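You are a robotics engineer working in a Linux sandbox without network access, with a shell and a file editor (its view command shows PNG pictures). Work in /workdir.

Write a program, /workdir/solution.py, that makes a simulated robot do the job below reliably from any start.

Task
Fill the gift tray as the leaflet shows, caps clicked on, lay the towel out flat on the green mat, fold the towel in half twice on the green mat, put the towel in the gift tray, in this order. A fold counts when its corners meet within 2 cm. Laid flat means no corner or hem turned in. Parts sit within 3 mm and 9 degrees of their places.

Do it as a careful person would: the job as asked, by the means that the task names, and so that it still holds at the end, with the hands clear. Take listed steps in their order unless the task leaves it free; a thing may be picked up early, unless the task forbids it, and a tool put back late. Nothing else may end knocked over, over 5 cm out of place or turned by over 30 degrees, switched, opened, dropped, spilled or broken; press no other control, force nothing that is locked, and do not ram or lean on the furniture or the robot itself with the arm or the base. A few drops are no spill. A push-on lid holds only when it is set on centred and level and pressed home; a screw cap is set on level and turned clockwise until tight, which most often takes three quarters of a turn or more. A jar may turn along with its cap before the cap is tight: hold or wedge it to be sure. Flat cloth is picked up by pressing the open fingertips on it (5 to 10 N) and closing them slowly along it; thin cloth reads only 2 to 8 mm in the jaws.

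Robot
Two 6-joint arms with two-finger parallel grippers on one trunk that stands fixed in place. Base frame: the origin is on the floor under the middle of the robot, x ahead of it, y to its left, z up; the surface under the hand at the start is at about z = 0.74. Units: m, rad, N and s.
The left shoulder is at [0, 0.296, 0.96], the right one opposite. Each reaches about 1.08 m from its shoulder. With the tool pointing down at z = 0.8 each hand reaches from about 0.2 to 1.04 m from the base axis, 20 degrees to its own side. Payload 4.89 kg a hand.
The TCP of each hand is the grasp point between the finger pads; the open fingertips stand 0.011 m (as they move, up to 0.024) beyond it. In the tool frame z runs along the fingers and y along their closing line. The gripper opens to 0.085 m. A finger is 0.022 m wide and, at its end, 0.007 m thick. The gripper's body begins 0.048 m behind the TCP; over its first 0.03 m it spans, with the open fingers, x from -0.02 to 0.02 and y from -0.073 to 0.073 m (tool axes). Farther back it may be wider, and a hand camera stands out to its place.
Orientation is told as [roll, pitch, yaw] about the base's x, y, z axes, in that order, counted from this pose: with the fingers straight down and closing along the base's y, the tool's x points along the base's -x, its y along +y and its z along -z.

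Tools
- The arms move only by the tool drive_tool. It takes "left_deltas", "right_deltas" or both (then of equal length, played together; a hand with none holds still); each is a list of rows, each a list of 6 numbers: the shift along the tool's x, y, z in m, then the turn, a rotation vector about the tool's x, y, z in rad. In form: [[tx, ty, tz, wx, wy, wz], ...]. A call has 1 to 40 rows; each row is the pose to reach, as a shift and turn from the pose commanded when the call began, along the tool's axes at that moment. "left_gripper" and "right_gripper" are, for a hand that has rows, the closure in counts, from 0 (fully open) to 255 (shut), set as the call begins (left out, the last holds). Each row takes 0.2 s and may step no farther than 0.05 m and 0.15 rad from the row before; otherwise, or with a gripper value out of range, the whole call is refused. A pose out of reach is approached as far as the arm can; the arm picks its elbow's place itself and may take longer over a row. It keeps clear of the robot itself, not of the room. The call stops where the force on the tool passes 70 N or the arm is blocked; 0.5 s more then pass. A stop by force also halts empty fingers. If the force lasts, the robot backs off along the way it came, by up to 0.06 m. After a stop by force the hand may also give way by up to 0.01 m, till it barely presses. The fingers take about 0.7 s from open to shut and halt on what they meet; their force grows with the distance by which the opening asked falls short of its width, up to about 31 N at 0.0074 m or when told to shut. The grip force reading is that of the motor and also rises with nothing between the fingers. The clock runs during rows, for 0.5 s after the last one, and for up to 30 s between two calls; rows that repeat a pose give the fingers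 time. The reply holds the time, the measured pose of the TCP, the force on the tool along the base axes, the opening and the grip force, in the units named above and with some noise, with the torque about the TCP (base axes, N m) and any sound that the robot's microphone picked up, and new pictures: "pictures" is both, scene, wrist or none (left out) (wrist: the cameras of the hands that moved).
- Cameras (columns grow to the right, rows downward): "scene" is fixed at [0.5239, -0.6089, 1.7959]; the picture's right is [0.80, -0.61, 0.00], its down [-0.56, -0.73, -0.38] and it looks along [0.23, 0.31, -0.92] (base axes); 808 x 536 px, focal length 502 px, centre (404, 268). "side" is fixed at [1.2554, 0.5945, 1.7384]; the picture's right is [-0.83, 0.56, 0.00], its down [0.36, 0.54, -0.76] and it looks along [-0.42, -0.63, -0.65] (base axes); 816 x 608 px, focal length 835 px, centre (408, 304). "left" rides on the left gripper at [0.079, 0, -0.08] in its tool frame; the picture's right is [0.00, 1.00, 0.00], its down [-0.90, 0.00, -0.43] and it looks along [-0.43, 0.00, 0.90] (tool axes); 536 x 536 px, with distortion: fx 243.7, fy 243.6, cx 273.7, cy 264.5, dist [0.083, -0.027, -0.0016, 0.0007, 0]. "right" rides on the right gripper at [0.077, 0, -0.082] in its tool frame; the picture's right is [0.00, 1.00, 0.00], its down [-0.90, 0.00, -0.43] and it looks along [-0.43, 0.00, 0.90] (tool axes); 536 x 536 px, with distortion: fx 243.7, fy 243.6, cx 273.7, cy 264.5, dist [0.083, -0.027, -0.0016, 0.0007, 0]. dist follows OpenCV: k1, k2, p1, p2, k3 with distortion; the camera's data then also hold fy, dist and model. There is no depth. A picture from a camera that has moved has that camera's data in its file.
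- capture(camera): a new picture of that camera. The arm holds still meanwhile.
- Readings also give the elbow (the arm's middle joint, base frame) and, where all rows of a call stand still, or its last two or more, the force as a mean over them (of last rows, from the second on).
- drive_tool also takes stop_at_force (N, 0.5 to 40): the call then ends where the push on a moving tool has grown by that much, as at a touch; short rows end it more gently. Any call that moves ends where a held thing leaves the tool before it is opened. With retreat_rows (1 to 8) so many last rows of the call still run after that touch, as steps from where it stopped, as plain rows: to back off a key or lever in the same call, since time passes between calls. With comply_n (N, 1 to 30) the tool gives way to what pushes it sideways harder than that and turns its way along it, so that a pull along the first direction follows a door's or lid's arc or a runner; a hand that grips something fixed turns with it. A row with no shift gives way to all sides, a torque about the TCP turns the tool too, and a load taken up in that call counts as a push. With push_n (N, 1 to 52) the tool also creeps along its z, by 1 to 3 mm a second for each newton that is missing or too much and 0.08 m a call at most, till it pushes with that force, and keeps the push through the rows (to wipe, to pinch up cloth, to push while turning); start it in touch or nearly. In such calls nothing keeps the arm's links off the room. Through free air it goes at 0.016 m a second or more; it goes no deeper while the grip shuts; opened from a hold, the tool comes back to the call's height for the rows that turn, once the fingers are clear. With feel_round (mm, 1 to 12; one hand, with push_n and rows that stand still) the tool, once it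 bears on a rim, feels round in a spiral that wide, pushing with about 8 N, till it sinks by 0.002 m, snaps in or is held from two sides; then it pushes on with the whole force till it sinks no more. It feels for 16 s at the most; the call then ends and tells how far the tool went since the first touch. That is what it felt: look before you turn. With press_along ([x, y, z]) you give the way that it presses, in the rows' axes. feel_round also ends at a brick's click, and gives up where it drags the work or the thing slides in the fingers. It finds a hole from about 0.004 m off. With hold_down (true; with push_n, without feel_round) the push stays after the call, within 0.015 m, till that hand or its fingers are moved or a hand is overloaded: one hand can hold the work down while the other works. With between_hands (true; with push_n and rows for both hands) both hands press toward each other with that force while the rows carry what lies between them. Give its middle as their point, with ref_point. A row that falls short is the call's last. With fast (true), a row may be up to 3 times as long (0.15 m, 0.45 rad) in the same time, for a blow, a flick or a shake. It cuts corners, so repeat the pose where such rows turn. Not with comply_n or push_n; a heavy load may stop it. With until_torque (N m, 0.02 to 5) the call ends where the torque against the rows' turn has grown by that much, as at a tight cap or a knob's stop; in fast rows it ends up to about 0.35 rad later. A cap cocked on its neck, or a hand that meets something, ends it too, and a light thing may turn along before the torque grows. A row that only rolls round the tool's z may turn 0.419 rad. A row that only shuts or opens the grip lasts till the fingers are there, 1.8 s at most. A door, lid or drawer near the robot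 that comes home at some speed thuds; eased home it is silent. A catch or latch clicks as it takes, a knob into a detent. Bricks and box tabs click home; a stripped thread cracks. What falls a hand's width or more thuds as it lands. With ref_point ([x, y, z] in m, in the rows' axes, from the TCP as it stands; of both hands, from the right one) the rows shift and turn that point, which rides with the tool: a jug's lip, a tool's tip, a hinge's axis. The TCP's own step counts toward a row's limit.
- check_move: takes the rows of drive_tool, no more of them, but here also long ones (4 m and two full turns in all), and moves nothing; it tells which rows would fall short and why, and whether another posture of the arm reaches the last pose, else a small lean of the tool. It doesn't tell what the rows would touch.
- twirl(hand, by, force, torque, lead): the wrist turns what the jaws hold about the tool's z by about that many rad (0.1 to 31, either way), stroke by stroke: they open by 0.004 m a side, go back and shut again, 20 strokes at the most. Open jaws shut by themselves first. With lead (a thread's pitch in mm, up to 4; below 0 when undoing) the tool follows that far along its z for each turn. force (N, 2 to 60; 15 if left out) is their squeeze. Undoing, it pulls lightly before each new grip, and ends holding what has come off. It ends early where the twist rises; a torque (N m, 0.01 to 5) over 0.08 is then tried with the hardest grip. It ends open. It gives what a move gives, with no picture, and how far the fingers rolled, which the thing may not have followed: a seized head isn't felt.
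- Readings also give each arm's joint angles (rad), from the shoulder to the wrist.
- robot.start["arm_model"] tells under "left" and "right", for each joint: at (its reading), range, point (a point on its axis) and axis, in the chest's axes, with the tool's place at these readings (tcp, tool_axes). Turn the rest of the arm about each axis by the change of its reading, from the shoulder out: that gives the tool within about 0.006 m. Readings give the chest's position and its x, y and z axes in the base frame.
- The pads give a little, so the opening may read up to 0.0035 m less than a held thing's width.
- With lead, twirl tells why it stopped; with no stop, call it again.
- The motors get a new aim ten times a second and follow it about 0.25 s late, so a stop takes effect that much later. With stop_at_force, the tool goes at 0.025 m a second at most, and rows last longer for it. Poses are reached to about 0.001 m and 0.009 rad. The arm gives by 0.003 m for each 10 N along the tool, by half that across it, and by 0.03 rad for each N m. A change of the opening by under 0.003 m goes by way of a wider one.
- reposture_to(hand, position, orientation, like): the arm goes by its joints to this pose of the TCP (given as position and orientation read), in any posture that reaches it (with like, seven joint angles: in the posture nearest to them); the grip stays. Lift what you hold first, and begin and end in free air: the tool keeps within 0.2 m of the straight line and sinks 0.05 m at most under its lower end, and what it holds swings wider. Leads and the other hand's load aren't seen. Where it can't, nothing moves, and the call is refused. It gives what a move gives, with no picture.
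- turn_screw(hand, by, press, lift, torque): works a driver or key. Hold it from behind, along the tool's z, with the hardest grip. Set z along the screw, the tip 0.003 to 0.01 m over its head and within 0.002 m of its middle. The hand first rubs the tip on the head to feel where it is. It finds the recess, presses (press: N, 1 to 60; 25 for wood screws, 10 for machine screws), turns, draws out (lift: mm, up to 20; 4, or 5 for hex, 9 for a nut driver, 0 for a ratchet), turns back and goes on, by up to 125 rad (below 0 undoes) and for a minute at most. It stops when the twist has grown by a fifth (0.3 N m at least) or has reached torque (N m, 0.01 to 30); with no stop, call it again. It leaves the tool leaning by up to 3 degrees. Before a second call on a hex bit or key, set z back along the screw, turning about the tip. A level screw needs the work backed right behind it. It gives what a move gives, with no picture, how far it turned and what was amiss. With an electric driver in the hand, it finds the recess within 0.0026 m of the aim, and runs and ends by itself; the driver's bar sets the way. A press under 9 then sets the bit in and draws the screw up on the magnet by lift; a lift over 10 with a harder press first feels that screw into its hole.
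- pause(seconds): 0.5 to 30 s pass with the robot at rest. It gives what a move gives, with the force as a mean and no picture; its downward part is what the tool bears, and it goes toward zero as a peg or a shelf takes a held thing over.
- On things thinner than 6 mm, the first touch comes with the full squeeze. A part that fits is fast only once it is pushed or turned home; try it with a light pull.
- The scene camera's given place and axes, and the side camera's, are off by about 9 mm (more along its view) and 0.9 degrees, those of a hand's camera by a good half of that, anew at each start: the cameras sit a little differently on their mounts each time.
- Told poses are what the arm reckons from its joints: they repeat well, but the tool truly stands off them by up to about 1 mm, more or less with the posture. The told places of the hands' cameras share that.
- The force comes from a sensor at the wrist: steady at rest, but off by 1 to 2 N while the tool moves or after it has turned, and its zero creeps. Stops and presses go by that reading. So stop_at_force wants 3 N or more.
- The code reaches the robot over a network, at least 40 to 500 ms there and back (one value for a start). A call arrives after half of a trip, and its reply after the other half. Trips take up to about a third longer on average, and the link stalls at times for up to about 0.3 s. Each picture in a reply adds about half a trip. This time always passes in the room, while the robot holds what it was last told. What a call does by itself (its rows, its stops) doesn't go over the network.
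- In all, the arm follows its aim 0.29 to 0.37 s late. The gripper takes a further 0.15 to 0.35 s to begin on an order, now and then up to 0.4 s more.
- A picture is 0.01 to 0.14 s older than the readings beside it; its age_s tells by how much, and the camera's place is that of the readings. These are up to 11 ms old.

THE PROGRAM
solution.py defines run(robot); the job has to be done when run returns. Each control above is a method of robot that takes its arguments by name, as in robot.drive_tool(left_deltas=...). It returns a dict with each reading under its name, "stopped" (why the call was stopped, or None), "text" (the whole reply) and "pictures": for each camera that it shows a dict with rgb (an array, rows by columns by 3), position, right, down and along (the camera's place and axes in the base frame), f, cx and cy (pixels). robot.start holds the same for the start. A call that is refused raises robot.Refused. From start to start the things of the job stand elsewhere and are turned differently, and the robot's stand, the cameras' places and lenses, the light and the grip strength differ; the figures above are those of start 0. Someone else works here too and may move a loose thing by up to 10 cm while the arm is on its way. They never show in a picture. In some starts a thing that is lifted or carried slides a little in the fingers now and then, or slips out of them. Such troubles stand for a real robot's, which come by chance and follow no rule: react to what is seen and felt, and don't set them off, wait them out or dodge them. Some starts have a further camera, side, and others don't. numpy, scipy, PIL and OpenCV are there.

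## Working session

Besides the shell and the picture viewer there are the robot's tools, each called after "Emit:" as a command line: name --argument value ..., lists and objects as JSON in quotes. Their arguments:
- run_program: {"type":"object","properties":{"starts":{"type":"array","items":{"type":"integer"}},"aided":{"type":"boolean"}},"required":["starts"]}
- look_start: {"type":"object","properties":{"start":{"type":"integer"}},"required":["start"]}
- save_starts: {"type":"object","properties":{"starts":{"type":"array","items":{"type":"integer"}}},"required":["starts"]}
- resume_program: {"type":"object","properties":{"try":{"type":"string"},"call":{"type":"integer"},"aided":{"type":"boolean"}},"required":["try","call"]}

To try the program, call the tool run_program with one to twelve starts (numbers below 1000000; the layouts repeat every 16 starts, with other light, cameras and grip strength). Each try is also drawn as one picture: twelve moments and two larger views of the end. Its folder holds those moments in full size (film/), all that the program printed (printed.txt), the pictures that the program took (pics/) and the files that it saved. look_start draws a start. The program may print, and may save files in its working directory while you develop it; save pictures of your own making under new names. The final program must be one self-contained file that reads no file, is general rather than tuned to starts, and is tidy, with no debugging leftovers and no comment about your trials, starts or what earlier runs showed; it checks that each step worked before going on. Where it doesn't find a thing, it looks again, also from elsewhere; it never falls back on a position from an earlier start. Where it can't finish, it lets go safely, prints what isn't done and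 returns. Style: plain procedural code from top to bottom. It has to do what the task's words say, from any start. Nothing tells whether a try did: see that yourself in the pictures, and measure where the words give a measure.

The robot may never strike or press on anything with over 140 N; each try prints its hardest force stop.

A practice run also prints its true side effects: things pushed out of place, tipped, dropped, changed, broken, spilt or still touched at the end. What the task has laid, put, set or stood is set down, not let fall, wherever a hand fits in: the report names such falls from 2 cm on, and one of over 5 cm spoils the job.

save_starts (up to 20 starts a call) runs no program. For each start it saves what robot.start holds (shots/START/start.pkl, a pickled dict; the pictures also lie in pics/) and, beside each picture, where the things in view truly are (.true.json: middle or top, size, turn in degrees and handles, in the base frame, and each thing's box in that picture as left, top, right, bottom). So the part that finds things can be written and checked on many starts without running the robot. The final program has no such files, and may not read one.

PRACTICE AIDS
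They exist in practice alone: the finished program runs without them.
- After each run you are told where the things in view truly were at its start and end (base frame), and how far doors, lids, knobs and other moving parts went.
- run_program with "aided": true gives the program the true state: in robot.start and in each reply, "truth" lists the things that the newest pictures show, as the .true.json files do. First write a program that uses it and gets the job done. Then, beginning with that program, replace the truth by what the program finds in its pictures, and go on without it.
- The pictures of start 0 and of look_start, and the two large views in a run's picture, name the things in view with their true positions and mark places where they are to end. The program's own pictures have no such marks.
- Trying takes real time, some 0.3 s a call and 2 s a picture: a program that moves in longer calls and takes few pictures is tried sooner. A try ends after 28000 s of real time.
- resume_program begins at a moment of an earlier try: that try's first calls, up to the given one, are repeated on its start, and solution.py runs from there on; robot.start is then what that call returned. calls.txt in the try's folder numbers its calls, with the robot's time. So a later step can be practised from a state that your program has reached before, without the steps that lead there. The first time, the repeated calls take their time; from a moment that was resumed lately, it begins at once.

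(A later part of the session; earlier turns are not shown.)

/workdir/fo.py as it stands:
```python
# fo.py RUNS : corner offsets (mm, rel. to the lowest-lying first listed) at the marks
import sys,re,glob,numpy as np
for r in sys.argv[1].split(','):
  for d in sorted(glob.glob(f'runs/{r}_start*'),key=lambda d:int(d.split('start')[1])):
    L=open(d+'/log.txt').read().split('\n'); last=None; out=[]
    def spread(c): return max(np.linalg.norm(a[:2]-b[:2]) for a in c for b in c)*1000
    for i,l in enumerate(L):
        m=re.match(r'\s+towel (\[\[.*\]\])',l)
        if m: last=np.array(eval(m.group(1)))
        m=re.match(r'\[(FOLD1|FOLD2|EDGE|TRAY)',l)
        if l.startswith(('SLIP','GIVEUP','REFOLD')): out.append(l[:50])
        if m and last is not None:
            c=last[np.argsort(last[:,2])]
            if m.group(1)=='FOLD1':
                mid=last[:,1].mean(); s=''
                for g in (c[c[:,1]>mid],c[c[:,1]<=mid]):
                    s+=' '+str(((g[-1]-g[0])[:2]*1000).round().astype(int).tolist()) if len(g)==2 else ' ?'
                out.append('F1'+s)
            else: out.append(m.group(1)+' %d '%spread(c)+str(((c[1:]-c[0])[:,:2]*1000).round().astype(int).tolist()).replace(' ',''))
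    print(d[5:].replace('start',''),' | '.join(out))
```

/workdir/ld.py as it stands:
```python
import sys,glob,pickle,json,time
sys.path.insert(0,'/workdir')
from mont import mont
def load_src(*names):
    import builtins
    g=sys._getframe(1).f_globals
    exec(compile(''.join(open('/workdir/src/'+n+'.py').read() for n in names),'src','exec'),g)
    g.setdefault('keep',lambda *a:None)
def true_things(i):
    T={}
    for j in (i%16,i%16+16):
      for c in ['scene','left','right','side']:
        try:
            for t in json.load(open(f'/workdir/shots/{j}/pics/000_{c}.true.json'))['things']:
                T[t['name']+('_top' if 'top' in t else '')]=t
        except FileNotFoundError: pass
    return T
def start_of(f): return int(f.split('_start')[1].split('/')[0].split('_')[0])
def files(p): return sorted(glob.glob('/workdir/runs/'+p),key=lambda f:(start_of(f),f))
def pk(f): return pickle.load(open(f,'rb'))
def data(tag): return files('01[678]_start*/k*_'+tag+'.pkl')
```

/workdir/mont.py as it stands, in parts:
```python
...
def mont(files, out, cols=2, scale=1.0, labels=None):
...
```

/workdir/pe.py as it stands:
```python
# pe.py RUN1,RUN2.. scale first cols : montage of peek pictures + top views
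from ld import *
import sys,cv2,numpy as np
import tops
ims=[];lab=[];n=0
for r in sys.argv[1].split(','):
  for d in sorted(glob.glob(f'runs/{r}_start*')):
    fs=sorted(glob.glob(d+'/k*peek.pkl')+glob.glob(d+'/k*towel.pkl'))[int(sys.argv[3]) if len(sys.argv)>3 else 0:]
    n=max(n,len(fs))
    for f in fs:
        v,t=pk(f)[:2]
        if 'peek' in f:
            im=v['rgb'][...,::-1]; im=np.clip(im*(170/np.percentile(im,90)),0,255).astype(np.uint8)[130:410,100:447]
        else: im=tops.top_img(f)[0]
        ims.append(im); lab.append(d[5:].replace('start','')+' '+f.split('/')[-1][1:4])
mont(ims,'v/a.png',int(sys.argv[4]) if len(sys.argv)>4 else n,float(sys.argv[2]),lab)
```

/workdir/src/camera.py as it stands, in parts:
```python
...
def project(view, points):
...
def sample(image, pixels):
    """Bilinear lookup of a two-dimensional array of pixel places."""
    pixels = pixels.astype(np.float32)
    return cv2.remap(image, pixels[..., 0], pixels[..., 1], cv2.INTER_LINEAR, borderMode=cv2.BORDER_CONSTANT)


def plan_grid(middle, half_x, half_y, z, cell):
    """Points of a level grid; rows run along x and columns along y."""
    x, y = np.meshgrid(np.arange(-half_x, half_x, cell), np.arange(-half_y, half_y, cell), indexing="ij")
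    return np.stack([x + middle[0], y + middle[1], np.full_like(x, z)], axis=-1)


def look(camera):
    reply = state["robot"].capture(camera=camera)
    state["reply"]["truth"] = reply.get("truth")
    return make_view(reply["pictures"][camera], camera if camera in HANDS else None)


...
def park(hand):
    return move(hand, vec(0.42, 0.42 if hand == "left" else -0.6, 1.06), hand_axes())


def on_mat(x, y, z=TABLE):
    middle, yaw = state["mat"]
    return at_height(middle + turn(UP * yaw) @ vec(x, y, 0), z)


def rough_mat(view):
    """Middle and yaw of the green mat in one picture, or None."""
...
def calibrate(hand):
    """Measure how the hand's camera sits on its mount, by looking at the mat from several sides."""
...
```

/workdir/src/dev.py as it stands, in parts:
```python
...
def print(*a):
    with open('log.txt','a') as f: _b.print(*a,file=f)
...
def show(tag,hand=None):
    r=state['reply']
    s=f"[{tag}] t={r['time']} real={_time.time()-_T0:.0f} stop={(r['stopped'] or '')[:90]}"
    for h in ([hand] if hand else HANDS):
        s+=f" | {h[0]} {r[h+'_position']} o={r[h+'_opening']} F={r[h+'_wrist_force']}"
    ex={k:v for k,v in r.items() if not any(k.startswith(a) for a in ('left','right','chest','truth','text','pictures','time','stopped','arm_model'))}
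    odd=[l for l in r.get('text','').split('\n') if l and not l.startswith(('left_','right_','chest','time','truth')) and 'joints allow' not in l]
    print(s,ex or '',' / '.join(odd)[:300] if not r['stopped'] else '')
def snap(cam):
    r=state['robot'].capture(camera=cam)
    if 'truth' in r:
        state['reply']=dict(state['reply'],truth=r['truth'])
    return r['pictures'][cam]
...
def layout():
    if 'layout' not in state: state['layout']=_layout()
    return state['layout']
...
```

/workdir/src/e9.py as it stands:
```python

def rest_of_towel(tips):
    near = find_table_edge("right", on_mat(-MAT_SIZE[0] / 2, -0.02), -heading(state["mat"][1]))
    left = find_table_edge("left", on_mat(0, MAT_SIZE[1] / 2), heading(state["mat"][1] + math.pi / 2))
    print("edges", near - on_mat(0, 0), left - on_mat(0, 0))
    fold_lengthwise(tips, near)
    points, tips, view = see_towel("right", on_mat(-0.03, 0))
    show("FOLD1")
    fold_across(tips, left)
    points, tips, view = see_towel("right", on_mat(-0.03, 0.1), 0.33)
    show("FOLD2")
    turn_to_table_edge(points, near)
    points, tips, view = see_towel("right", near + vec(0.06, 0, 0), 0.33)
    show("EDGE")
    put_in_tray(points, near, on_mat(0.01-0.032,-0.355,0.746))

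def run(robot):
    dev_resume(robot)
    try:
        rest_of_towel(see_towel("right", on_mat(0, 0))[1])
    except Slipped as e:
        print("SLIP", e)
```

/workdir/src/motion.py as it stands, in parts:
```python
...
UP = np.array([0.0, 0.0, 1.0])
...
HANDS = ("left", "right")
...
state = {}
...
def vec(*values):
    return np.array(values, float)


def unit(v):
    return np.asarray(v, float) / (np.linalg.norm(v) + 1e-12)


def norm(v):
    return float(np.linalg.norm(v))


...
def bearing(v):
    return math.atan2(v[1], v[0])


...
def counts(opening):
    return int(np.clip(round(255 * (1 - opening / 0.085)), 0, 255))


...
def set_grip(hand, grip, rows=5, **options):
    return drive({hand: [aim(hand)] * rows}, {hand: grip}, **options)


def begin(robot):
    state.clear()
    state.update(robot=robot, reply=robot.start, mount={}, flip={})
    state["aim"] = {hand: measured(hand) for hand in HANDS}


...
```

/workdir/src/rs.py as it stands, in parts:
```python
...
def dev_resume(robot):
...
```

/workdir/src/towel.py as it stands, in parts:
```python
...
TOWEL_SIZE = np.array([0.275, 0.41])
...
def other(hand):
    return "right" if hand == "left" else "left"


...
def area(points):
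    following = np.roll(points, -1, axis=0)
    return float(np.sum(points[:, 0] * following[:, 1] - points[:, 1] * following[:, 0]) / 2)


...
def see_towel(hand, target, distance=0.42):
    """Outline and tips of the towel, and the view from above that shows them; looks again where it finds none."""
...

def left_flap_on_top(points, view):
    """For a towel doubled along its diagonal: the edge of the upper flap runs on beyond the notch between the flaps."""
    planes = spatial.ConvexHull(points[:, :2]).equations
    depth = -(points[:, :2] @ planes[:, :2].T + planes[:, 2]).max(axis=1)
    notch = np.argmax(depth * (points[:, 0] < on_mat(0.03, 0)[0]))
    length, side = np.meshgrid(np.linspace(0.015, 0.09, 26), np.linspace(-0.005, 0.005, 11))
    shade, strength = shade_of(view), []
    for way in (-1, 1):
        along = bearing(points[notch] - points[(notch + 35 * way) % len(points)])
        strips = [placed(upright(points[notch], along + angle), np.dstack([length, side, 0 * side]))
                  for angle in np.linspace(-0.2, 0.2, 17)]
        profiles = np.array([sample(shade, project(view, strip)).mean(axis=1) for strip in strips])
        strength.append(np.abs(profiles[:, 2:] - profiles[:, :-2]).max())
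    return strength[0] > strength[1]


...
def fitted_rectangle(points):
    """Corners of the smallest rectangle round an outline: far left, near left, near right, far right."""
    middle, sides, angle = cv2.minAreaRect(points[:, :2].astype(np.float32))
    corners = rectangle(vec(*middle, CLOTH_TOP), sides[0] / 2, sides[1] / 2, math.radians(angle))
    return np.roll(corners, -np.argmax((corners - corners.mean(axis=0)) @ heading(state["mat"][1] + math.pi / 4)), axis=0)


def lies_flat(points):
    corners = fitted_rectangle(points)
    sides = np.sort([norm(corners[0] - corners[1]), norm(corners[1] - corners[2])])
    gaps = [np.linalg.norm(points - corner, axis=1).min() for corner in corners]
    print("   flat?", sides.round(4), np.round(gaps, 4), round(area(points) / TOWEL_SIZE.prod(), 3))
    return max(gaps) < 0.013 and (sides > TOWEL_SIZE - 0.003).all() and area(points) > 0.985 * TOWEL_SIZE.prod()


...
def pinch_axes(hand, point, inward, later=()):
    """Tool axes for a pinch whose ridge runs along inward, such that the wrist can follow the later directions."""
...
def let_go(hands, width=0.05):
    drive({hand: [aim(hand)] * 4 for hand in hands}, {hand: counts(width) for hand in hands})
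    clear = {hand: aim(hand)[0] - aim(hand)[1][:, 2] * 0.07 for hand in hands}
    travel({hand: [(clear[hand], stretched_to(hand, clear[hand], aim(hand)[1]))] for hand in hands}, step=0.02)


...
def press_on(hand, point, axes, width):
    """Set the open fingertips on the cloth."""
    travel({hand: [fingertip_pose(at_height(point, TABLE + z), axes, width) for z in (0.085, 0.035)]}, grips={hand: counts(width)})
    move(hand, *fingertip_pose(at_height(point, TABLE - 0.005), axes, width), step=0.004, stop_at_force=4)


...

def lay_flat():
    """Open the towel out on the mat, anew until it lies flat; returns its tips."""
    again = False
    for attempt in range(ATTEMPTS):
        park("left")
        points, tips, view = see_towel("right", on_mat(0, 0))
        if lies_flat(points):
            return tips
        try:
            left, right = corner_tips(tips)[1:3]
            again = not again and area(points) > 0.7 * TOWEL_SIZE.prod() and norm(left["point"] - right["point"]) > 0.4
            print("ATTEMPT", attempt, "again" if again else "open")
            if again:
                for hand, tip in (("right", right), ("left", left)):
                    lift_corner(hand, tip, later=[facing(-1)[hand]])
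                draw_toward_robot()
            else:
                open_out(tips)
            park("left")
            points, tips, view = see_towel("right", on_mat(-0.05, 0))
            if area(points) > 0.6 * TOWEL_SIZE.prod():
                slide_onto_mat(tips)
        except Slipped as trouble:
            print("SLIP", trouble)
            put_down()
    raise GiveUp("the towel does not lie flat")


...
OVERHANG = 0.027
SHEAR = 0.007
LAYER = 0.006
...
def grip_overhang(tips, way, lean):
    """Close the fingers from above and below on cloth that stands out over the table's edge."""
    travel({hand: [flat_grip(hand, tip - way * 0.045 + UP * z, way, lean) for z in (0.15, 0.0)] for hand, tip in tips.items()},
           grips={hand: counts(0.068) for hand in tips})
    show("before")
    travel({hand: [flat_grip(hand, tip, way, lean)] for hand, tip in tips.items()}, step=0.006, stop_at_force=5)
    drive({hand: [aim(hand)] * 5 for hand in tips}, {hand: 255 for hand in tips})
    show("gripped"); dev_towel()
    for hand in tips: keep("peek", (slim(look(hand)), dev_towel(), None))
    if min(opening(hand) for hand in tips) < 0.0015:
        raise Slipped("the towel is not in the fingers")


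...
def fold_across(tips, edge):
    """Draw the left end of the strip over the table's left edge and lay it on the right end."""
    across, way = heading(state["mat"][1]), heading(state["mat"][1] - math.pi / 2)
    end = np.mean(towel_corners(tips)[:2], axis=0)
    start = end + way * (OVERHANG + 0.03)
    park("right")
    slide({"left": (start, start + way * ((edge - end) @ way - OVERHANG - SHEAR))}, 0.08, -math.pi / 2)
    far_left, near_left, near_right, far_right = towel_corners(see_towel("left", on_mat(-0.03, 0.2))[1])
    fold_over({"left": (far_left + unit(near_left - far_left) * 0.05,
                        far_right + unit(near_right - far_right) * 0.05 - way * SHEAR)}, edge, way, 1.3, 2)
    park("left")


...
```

```bash
cd /workdir && python fo.py 042; cut -c1-220 runs/042_start2/log.txt; python pe.py 042 0.8 0 6
```

```text
042_2 F1 [2, -11] [-3, -8] | FOLD2 9 [[-4,-8],[-6,0],[-8,1]] | EDGE 8 [[-8,3],[-1,6],[-2,8]] | TRAY 13 [[-1,0],[12,3],[12,5]]
resume 178.0 178.0 2
   towel [[0.636, 0.108, 0.759], [0.904, 0.118, 0.744], [0.903, -0.3, 0.743], [0.627, -0.298, 0.743]] 0.98
edges [-0.20548393 -0.02016439  0.        ] [-3.09599967e-04  3.86999876e-01  0.00000000e+00]
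[slid] t=198.0 real=42 stop= | l [0.5942, 0.0808, 0.7666] o=0.0356 F=[2.2, -0.1, 5.8] | r [0.5934, -0.2618, 0.7668] o=0.0356 F=[2.6, 1.2, 5.1]  
   towel [[0.543, 0.111, 0.731], [0.814, 0.12, 0.745], [0.82, -0.298, 0.743], [0.544, -0.3, 0.733]] 1.0
[before] t=211.2 real=58 stop= | l [0.4988, 0.0828, 0.7516] o=0.0684 F=[1.4, 0.5, 0.8] | r [0.5003, -0.2699, 0.7712] o=0.0684 F=[-0.7, -0.4, -1.4]  right hand out of reach, approached as far as the arm can: row 19 (row 1
[gripped] t=216.5 real=69 stop= | l [0.5441, 0.0825, 0.7521] o=0.014 F=[0.0, 0.2, 2.4] | r [0.5457, -0.2715, 0.7543] o=0.0036 F=[0.4, 0.7, 0.6]  
   towel [[0.544, 0.106, 0.743], [0.814, 0.12, 0.745], [0.82, -0.298, 0.743], [0.546, -0.298, 0.752]] 1.0
   towel [[0.544, 0.106, 0.743], [0.814, 0.12, 0.745], [0.82, -0.298, 0.743], [0.546, -0.298, 0.752]] 1.0
   towel [[0.544, 0.106, 0.743], [0.814, 0.12, 0.745], [0.82, -0.298, 0.743], [0.546, -0.298, 0.752]] 1.0
[folded] t=223.5 real=102 stop= | l [0.7967, 0.0874, 0.7799] o=0.0132 F=[-0.6, -3.1, 0.0] | r [0.8018, -0.2784, 0.7822] o=0.0032 F=[-0.1, 3.8, 1.1]  
   towel [[0.792, 0.114, 0.776], [0.815, 0.119, 0.746], [0.823, -0.298, 0.743], [0.801, -0.305, 0.783]] 0.52
   towel [[0.793, 0.114, 0.776], [0.815, 0.119, 0.746], [0.823, -0.298, 0.743], [0.801, -0.305, 0.783]] 0.52
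   towel [[0.817, 0.107, 0.757], [0.815, 0.118, 0.744], [0.824, -0.299, 0.743], [0.821, -0.307, 0.752]] 0.52
[FOLD1] t=236.0 real=127 stop= | l [0.4203, 0.4209, 1.0581] o=0.0304 F=[-0.9, -0.7, -0.6] | r [0.7841, -0.0889, 1.0758] o=0.0852 F=[1.7, 0.9, 0.4]  
[slid] t=251.0 real=161 stop= | l [0.7484, 0.2748, 0.7598] o=0.0808 F=[-0.6, -1.4, 4.8] | r [0.4195, -0.5982, 1.0616] o=0.0852 F=[1.2, 0.9, 1.2]  
   towel [[0.819, 0.322, 0.744], [0.815, 0.329, 0.729], [0.823, -0.086, 0.743], [0.82, -0.093, 0.752]] 0.52
[before] t=261.6 real=179 stop= | l [0.7692, 0.3704, 0.7501] o=0.068 F=[0.4, 0.6, 0.0] | r [0.4195, -0.5983, 1.0616] o=0.0852 F=[1.2, 0.5, 1.4]  
[gripped] t=266.6 real=189 stop= | l [0.7697, 0.3254, 0.7508] o=0.0052 F=[1.2, -1.2, 2.6] | r [0.4195, -0.5982, 1.0616] o=0.0852 F=[1.8, 0.5, 1.1]  
   towel [[0.818, 0.321, 0.754], [0.813, 0.33, 0.739], [0.823, -0.085, 0.743], [0.82, -0.092, 0.752]] 0.52
   towel [[0.818, 0.321, 0.754], [0.813, 0.33, 0.739], [0.823, -0.085, 0.743], [0.82, -0.092, 0.752]] 0.52
[folded] t=276.6 real=235 stop= | l [0.7691, -0.0666, 0.7899] o=0.0052 F=[0.7, 0.6, 0.9] | r [0.4195, -0.5982, 1.0616] o=0.0852 F=[1.5, -0.1, 1.1]  
   towel [[0.816, -0.076, 0.779], [0.817, -0.064, 0.791], [0.823, -0.088, 0.743], [0.819, -0.095, 0.753]] 0.26
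   towel [[0.817, -0.087, 0.76], [0.815, -0.086, 0.768], [0.823, -0.087, 0.743], [0.819, -0.095, 0.752]] 0.26
[FOLD2] t=289.8 real=258 stop= | l [0.4208, 0.4203, 1.0594] o=0.0304 F=[0.7, 0.4, 0.9] | r [0.7943, 0.0097, 0.9852] o=0.0852 F=[0.6, 0.7, 0.8]  
[turned] t=300.6 real=295 stop= | r [0.646, -0.1091, 0.7629] o=0.0868 F=[1.4, -1.6, 6.5]  
   towel [[0.555, -0.174, 0.756], [0.554, -0.172, 0.766], [0.556, -0.18, 0.741], [0.548, -0.177, 0.75]] 0.27
[EDGE] t=305.7 real=305 stop= | l [0.4208, 0.4203, 1.0594] o=0.0304 F=[1.0, 0.7, 0.8] | r [0.6752, -0.1095, 0.9837] o=0.0852 F=[-0.5, -0.4, -0.3]  
[before] t=310.5 real=310 stop= | l [0.4208, 0.4203, 1.0594] o=0.0304 F=[0.3, 0.7, 1.5] | r [0.4968, -0.1191, 0.7575] o=0.068 F=[-1.9, -0.4, -2.7]  
[gripped] t=315.8 real=321 stop= | l [0.4208, 0.4203, 1.0594] o=0.0304 F=[0.7, 0.7, 0.7] | r [0.5422, -0.1192, 0.7573] o=0.0096 F=[0.0, -0.3, 1.6]  
   towel [[0.555, -0.173, 0.763], [0.556, -0.167, 0.777], [0.554, -0.18, 0.745], [0.547, -0.176, 0.755]] 0.26
   towel [[0.555, -0.173, 0.763], [0.556, -0.167, 0.777], [0.554, -0.18, 0.745], [0.547, -0.176, 0.755]] 0.26
[lifted] t=320.2 real=343 stop= | r [0.7165, -0.1192, 1.0112] o=0.0092 F=[0.2, 0.3, -0.1]  
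   towel [[0.73, -0.17, 1.0], [0.742, -0.162, 1.004], [0.704, -0.177, 0.995], [0.722, -0.175, 1.005]] 0.08
[laid] t=332.4 real=393 stop= | r [0.6605, -0.4594, 0.7876] o=0.0092 F=[1.3, 0.6, 2.7]  
   towel [[0.661, -0.514, 0.765], [0.661, -0.512, 0.773], [0.649, -0.517, 0.749], [0.648, -0.517, 0.759]] 0.26
[TRAY] t=340.8 real=410 stop= | l [0.4208, 0.4203, 1.0594] o=0.0304 F=[0.9, 0.5, 0.8] | r [0.7958, -0.445, 1.0179] o=0.0852 F=[2.0, 0.1, 2.1]  
```

View /workdir/v/a.png

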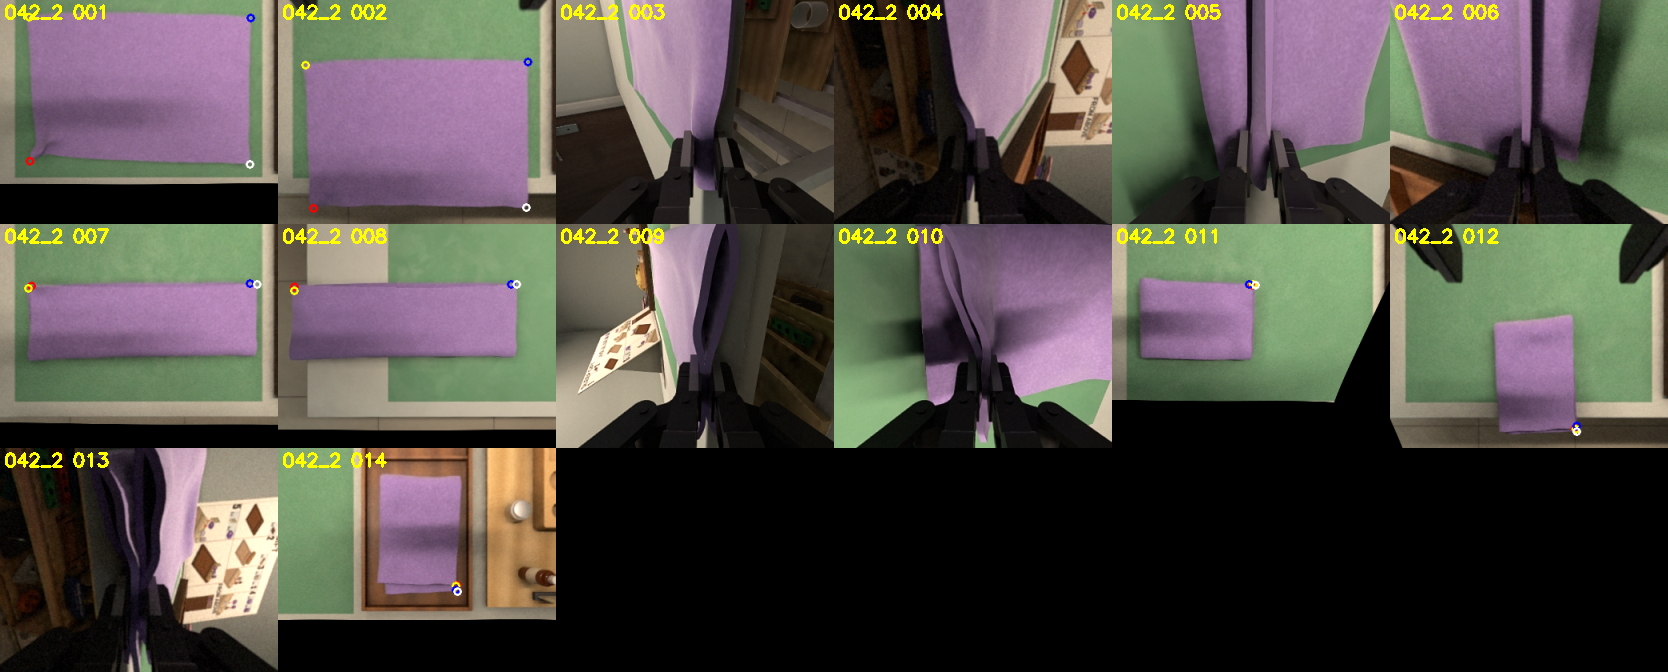

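```bash
cd /workdir && cat tops.py ld.py mont.py && python - <<'E'
import re,glob
for d in sorted(glob.glob('runs/039_start*')):
    L=open(d+'/log.txt').read().split('\n')
    i=[k for k,l in enumerate(L) if l.startswith('[FLAT')]
    if i: print(d[5:],L[i[0]-2][:140],L[i[0]-1][:120])
E
```

```text
import sys,glob,pickle
sys.path.insert(0,'/workdir')
exec(open('/workdir/src/motion.py').read()+open('/workdir/src/camera.py').read()+open('/workdir/src/towel.py').read())
from mont import mont
def top_img(f,cell=0.0015):
    D=pickle.load(open(f,'rb')); v,t,m=D[:3]
    m=m+(vec(0,0.18,0) if t and t['centre'][1]>m[1]+0.15 else 0)+vec(-0.05,0,0)
    g=plan_grid(m,0.21,0.26,0.745,cell)
    im=sample(v['rgb'],project(v,g))[...,::-1].copy()
    im=np.clip(im*(170/np.percentile(im,90)),0,255).astype(np.uint8)
    if t:
      for k,c in enumerate(t['own_corners']):
        q=on_plane(v,project(v,[c]),0.745)[0]
        px=(int((q[1]-g[0,0,1])/cell),int((q[0]-g[0,0,0])/cell))
        cv2.circle(im,px,4,[(0,0,255),(0,255,255),(255,0,0),(255,255,255)][k],2)
    return im[::-1,::-1].copy(),(t['lies_open'] if t else '')
if __name__=='__main__':
    # tops.py RUN starts(comma) slice scale
    run=sys.argv[1]; a,b=[int(x) if x else None for x in sys.argv[3].split(':')]
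    rows=[sorted(glob.glob(f'/workdir/runs/{run}_start{s}/k*towel.pkl'))[a:b] for s in sys.argv[2].split(',')]
    n=max(map(len,rows)); ims=[];lab=[]
    for r in rows:
        for f in r:
            im,o=top_img(f); ims.append(im); lab.append(f.split('_start')[1][:-10].replace('/k0',' ')+f' {o}')
        ims+=[np.zeros((10,10,3),np.uint8)]*(n-len(r)); lab+=['']*(n-len(r))
    mont(ims,'/workdir/v/a.png',int(sys.argv[5]) if len(sys.argv)>5 else n,float(sys.argv[4]),lab)
import sys,glob,pickle,json,time
sys.path.insert(0,'/workdir')
from mont import mont
def load_src(*names):
    import builtins
    g=sys._getframe(1).f_globals
    exec(compile(''.join(open('/workdir/src/'+n+'.py').read() for n in names),'src','exec'),g)
    g.setdefault('keep',lambda *a:None)
def true_things(i):
    T={}
    for j in (i%16,i%16+16):
      for c in ['scene','left','right','side']:
        try:
            for t in json.load(open(f'/workdir/shots/{j}/pics/000_{c}.true.json'))['things']:
                T[t['name']+('_top' if 'top' in t else '')]=t
        except FileNotFoundError: pass
    return T
def start_of(f): return int(f.split('_start')[1].split('/')[0].split('_')[0])
def files(p): return sorted(glob.glob('/workdir/runs/'+p),key=lambda f:(start_of(f),f))
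def pk(f): return pickle.load(open(f,'rb'))
def data(tag): return files('01[678]_start*/k*_'+tag+'.pkl')
import sys, cv2, numpy as np
def mont(files, out, cols=2, scale=1.0, labels=None):
    ims=[cv2.imread(f) if isinstance(f,str) else f for f in files]
    ims=[cv2.resize(i,None,fx=scale,fy=scale,interpolation=cv2.INTER_AREA if scale<1 else cv2.INTER_CUBIC) for i in ims]
    h=max(i.shape[0] for i in ims); w=max(i.shape[1] for i in ims)
    rows=(len(ims)+cols-1)//cols
    M=np.zeros((rows*h,cols*w,3),np.uint8)
    for k,i in enumerate(ims):
        r,c=divmod(k,cols); M[r*h:r*h+i.shape[0],c*w:c*w+i.shape[1]]=i
        if labels: cv2.putText(M,str(labels[k]),(c*w+4,r*h+18),0,0.6,(0,255,255),2)
    cv2.imwrite(out,M)
if __name__=='__main__':
    mont(sys.argv[4:],sys.argv[1],int(sys.argv[2]),float(sys.argv[3]))
039_start0    towel [[0.633, 0.166, 0.746], [0.905, 0.167, 0.743], [0.905, -0.25, 0.744], [0.635, -0.251, 0.743]] 1.0    flat? [0.2803 0.417 ] [0.0103 0.002  0.0016 0.0113] 0.998
039_start1    towel [[0.627, 0.112, 0.743], [0.903, 0.119, 0.743], [0.902, -0.298, 0.744], [0.63, -0.302, 0.743]] 1.0    flat? [0.2777 0.4171] [0.0051 0.0053 0.0011 0.0081] 1.0
039_start10    towel [[0.683, 0.153, 0.748], [0.956, 0.164, 0.743], [0.964, -0.253, 0.743], [0.701, -0.263, 0.743]] 0.99    flat? [0.28   0.4229] [0.0063 0.0047 0.0111 0.0094] 1.003
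039_start12    towel [[0.904, -0.298, 0.743], [0.632, -0.295, 0.743], [0.628, 0.118, 0.744], [0.903, 0.119, 0.743]] 0.99    flat? [0.281 0.416] [0.007  0.0019 0.0067 0.0067] 1.003
039_start14    towel [[0.681, 0.117, 0.748], [0.953, 0.118, 0.743], [0.954, -0.3, 0.743], [0.68, -0.298, 0.743]] 0.99    flat? [0.28 0.42] [0.0092 0.0018 0.0017 0.0076] 1.014
039_start15    towel [[0.638, 0.109, 0.761], [0.903, 0.117, 0.744], [0.903, -0.301, 0.744], [0.633, -0.3, 0.743]] 0.97    flat? [0.2797 0.4179] [0.0108 0.0033 0.0021 0.0101] 0.985
039_start2    towel [[0.636, 0.108, 0.759], [0.904, 0.118, 0.744], [0.903, -0.3, 0.743], [0.627, -0.298, 0.743]] 0.98    flat? [0.2813 0.4181] [0.0078 0.0087 0.0012 0.0082] 0.99
039_start3    towel [[0.631, 0.113, 0.743], [0.903, 0.118, 0.743], [0.902, -0.299, 0.743], [0.628, -0.3, 0.743]] 0.99    flat? [0.28 0.42] [0.0079 0.0071 0.0005 0.0083] 1.007
039_start4    towel [[0.952, -0.25, 0.743], [0.682, -0.251, 0.747], [0.679, 0.16, 0.743], [0.954, 0.167, 0.743]] 0.99    flat? [0.2808 0.417 ] [0.0071 0.0052 0.0025 0.0111] 0.998
039_start5    towel [[0.681, 0.116, 0.746], [0.954, 0.119, 0.743], [0.952, -0.299, 0.745], [0.677, -0.3, 0.743]] 1.0    flat? [0.2786 0.421 ] [0.0089 0.0054 0.0012 0.0069] 1.003
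039_start7    towel [[0.631, 0.114, 0.747], [0.903, 0.118, 0.744], [0.905, -0.299, 0.743], [0.63, -0.303, 0.743]] 1.0    flat? [0.279 0.422] [0.0062 0.0048 0.0017 0.0074] 1.012
039_start8    towel [[0.63, 0.115, 0.747], [0.904, 0.118, 0.743], [0.904, -0.299, 0.743], [0.631, -0.3, 0.743]] 0.99    flat? [0.28  0.418] [0.0074 0.0027 0.0011 0.0089] 1.003
```

```bash
cd /workdir && python - <<'E'
from ld import *
import tops,re,numpy as np,cv2
load_src('motion','camera','towel')
ims=[];lab=[]
for d in sorted(glob.glob('runs/039_start*')):
    for f in sorted(glob.glob(d+'/k*towel.pkl')):
        v,t,m,pts=pk(f)
        if t and t['lies_open']>0.96 and pts is not None:
            last=f
            c=np.array(t['own_corners'])
            if abs(c[:,0].max()-m[0]-0.128)<0.015:
                g=plan_grid(m+vec(-0.11,0.16,0),0.07,0.07,0.745,0.0005)
                im=sample(v['rgb'],project(v,g))[...,::-1].copy()
                im=np.clip(im*(170/np.percentile(im,90)),0,255).astype(np.uint8)
                ims.append(im[::-1,::-1].copy()); lab.append(d[9:]+' %.2f'%t['lies_open']); break
mont(ims,'v/a.png',6,1,lab)
E
```

```text
(no output)
```

View /workdir/v/a.png

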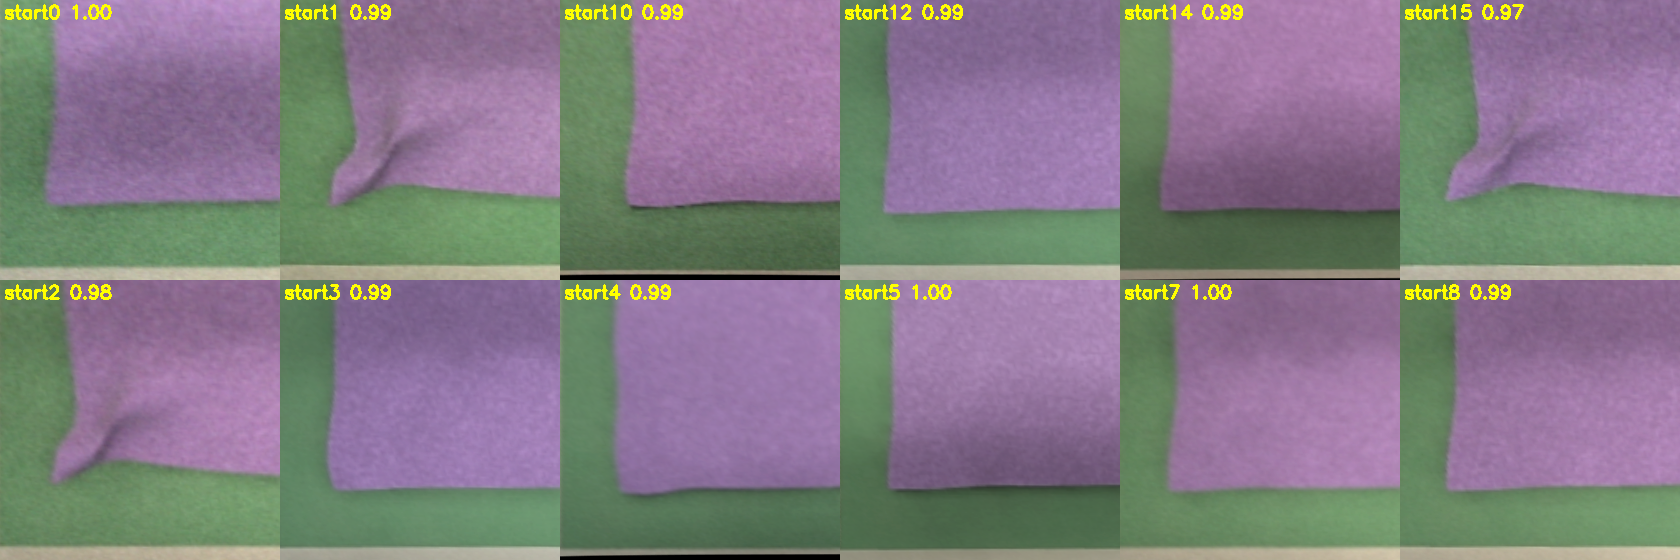

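```bash
cd /workdir && python - <<'E'
s=open('src/towel.py').read()
s=s.replace('''def left_flap_on_top(points, view):
    """For a towel doubled along its diagonal: the edge of the upper flap runs on beyond the notch between the flaps."""
    planes = spatial.ConvexHull(points[:, :2]).equations
    depth = -(points[:, :2] @ planes[:, :2].T + planes[:, 2]).max(axis=1)
    notch = np.argmax(depth * (points[:, 0] < on_mat(0.03, 0)[0]))
''','''def dents(points):
    """How far each point of an outline lies inside of its convex hull."""
    planes = spatial.ConvexHull(points[:, :2]).equations
    return -(points[:, :2] @ planes[:, :2].T + planes[:, 2]).max(axis=1)


def left_flap_on_top(points, view):
    """For a towel doubled along its diagonal: the edge of the upper flap runs on beyond the notch between the flaps."""
    notch = np.argmax(dents(points) * (points[:, 0] < on_mat(0.03, 0)[0]))
''')
s=s.replace('''def lies_flat(points):''','''def rolled_corners(points):
    """The corners, as numbered by fitted_rectangle, beside which the hems are drawn in."""
    depth = dents(points)
    return [k for k, corner in enumerate(fitted_rectangle(points))
            if depth[np.linalg.norm(points - corner, axis=1) < 0.07].max(initial=0) > 0.007]


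def lies_flat(points):''')
s=s.replace('''def lay_flat():''','''def spread_corner(points, k):
    """Press on both sides of a corner that is rolled up and open the fingers, which draws it flat."""
    hand, corners = HANDS[k // 2], fitted_rectangle(points)
    inward = unit(unit(corners[k - 1] - corners[k]) + unit(corners[k - 3] - corners[k]))
    point = corners[k] + inward * 0.058
    found = pinch_axes(hand, point, bearing(inward))
    if found:
        park(other(hand))
        press_on(hand, point, found[1], 0.028)
        set_grip(hand, counts(0.028), rows=3, push_n=10)
        set_grip(hand, counts(0.065), rows=6, push_n=8)
        show("spread", hand)
        let_go([hand], 0.065)


def lay_flat():''')
open('src/towel.py','w').write(s)
s=open('src/towel.py').read()
s=s.replace("tip - way * 0.045 + UP * z, way, lean) for z in (0.15, 0.0)]","tip - way * 0.03 + UP * z, way, lean) for z in (0.15, 0.0)]")
s=s.replace("SHEAR = 0.007","SHEAR = 0.005").replace("far_right + unit(near_right - far_right) * 0.05 - way * SHEAR)","far_right + unit(near_right - far_right) * 0.05)")
open('src/towel.py','w').write(s)
open('src/e10.py','w').write('''
def run(robot):
    dev_resume(robot)
    for _ in range(3):
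        park("left")
        points,tips,view=see_towel("right", on_mat(0, 0))
        print(lies_flat(points), rolled_corners(points), dents(points).max())
        if not rolled_corners(points): break
        spread_corner(points, rolled_corners(points)[0])
''')
E
python - <<'E'
import sys; sys.path.insert(0,'/workdir')
from ld import *
import numpy as np
load_src('motion','camera','towel')
for d in sorted(glob.glob('/workdir/runs/03[79]_start*')):
    for f in sorted(glob.glob(d+'/k*towel.pkl')):
        v,t,m,pts=pk(f)
        if t and t['lies_open']>0.93 and pts is not None:
            state['mat']=(m,0.0); dp=dents(pts)
            print(f[14:32],t['lies_open'],[round(1000*dp[np.linalg.norm(pts-c,axis=1)<0.07].max(initial=0)) for c in fitted_rectangle(pts)],round(dp.max()*1000), round(1000*max(c[2] for c in t['own_corners'])))
E
./build.sh motion.py camera.py shapes.py towel.py dev.py rs.py e10.py
```

```text
037_start0/k005_to 0.99 [4, 4, 4, 6] 6 752
037_start1/k005_to 1.0 [4, 6, 3, 3] 6 747
037_start12/k008_t 0.98 [4, 4, 3, 5] 5 746
037_start14/k005_t 0.99 [5, 17, 4, 2] 17 759
037_start2/k005_to 0.97 [4, 14, 4, 3] 14 762
037_start2/k007_to 0.99 [4, 5, 4, 3] 6 748
037_start3/k005_to 0.97 [4, 13, 3, 4] 13 760
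037_start4/k005_to 0.98 [5, 4, 4, 4] 7 748
037_start5/k005_to 0.99 [3, 13, 3, 3] 13 757
037_start6/k009_to 0.99 [4, 4, 4, 3] 6 746
037_start7/k023_to 0.99 [5, 6, 4, 5] 7 747
037_start8/k007_to 0.99 [6, 1, 3, 1] 6 745
039_start0/k005_to 1.0 [5, 5, 4, 5] 6 746
039_start1/k004_to 0.94 [3, 20, 6, 2] 20 762
039_start1/k005_to 0.99 [3, 14, 3, 3] 14 759
039_start1/k006_to 0.95 [2, 5, 7, 3] 10 745
039_start1/k007_to 1.0 [2, 3, 3, 3] 5 744
039_start10/k008_t 0.99 [4, 6, 4, 5] 9 748
039_start12/k010_t 0.99 [2, 4, 2, 4] 4 744
039_start14/k005_t 0.99 [5, 7, 3, 2] 7 748
039_start15/k005_t 0.97 [5, 16, 4, 5] 16 761
039_start2/k005_to 0.98 [4, 13, 3, 2] 13 759
039_start3/k009_to 0.99 [4, 5, 3, 2] 6 743
039_start4/k009_to 0.99 [3, 3, 6, 5] 7 747
039_start5/k005_to 1.0 [3, 4, 3, 3] 5 746
039_start7/k005_to 1.0 [5, 5, 4, 2] 5 747
039_start8/k007_to 0.99 [4, 5, 3, 3] 5 747
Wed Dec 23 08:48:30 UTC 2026
```

Emit:
resume_program --try "039_start2" --call 64 --aided true

```text
start 2: the program ran to its end; ended at 204 s after 11 calls; force stops 0; side effects: none; picture: runs/043_start2/film.png
truly, at the start (base frame, m): cork insert middle [0.85, -0.686, 0.767], turned -180.0 degrees; mist bottle middle [0.678, -0.644, 0.791], turned -76.0 degrees; balm tin middle [0.79, -0.623, 0.767], turned 26.0 degrees; gift case middle [0.97, -0.621, 0.755], turned 176.0 degrees; gift card middle [0.637, -0.685, 0.777], turned -180.0 degrees; mist cap middle [0.613, -0.74, 0.751], turned 151.0 degrees; balm lid middle [0.728, -0.783, 0.746], turned 163.0 degrees; towel middle [0.742, -0.054, 0.761], its own corners [[0.653, -0.069, 0.771], [0.639, 0.015, 0.743], [0.703, 0.036, 0.782], [0.768, -0.171, 0.752]], 26% lying open; green mat top [0.775, -0.09, 0.74], turned 90.0 degrees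; gift tray top [0.753, -0.445, 0.746], turned -90.0 degrees; gift board middle [0.785, -0.65, 0.75], turned -180.0 degrees
truly, at the end (base frame, m): cork insert middle [0.85, -0.686, 0.767], turned -180.0 degrees; mist bottle middle [0.678, -0.644, 0.791], turned -76.0 degrees; balm tin middle [0.79, -0.623, 0.767], turned 26.0 degrees; gift case middle [0.97, -0.621, 0.755], turned 176.0 degrees; gift card middle [0.637, -0.685, 0.777], turned -180.0 degrees; mist cap middle [0.613, -0.74, 0.751], turned 151.0 degrees; balm lid middle [0.728, -0.783, 0.746], turned 163.0 degrees; towel middle [0.771, -0.091, 0.743], its own corners [[0.64, 0.115, 0.748], [0.905, 0.118, 0.744], [0.903, -0.3, 0.743], [0.627, -0.298, 0.743]], 100% lying open; green mat top [0.775, -0.09, 0.74], turned 90.0 degrees; gift tray top [0.753, -0.445, 0.746], turned -90.0 degrees
```

```bash
cd /workdir && cut -c1-220 runs/043_start2/log.txt; python pe.py 043 1.3 0 4
```

```text
resume 178.0 178.0 2
   towel [[0.636, 0.108, 0.759], [0.904, 0.118, 0.744], [0.903, -0.3, 0.743], [0.627, -0.298, 0.743]] 0.98
   flat? [0.2797 0.4218] [0.0112 0.01   0.0013 0.0081] 0.991
True [1] 0.012708722597392794
[spread] t=194.2 real=39 stop= | l [0.6779, 0.083, 0.7607] o=0.066 F=[-0.9, 1.0, 8.8]  
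   towel [[0.64, 0.115, 0.748], [0.905, 0.118, 0.744], [0.903, -0.3, 0.743], [0.627, -0.298, 0.743]] 1.0
   flat? [0.2813 0.4181] [0.007  0.0112 0.0012 0.0079] 1.006
True [] 0.003611825211045333
```

View /workdir/v/a.png

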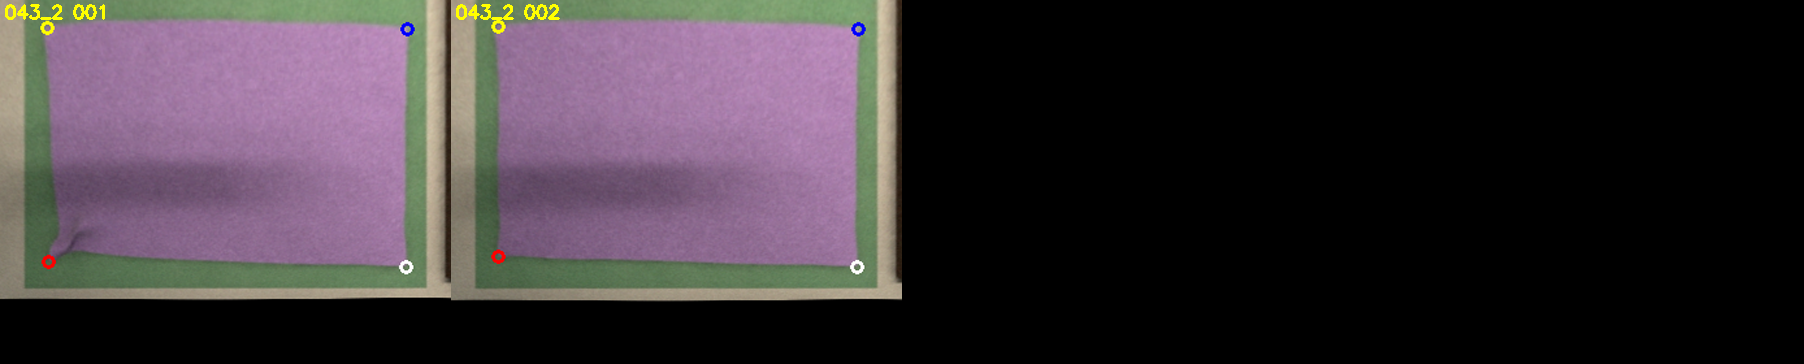

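```bash
cd /workdir && python - <<'E'
s=open('src/towel.py').read()
s=s.replace(".max(initial=0) > 0.007]",".max(initial=0) > 0.009]")
s=s.replace('''    return max(gaps) < 0.013 and (sides > TOWEL_SIZE - 0.003).all() and area(points) > 0.985 * TOWEL_SIZE.prod()''',
'''    return (max(gaps) < 0.014 and (sides > TOWEL_SIZE - 0.003).all() and area(points) > 0.985 * TOWEL_SIZE.prod()
            and not rolled_corners(points))''')
s=s.replace('''        points, tips, view = see_towel("right", on_mat(0, 0))
        if lies_flat(points):
            return tips
''','''        points, tips, view = see_towel("right", on_mat(0, 0))
        for _ in range(2):
            if area(points) > 0.95 * TOWEL_SIZE.prod() and rolled_corners(points):
                spread_corner(points, rolled_corners(points)[0])
                park("left")
                points, tips, view = see_towel("right", on_mat(0, 0))
        if lies_flat(points):
            return tips
''')
open('src/towel.py','w').write(s)
e9=open('src/e9.py').read()
open('src/e3.py','w').write(e9[:e9.index('def run')]+'''def run(robot):
    begin(robot)
    park('left'); park('right')
    state['mat']=rough_mat(look('scene'))
    snap('scene'); layout()
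    calibrate('left'); park('left')
    calibrate('right')
    try:
        tips=lay_flat()
        show('FLAT')
        rest_of_towel(tips)
    except (GiveUp,Slipped) as e:
        print('GIVEUP',e)
''')
E
./build.sh motion.py camera.py shapes.py towel.py dev.py e3.py
```

```text
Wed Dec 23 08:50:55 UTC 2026
```

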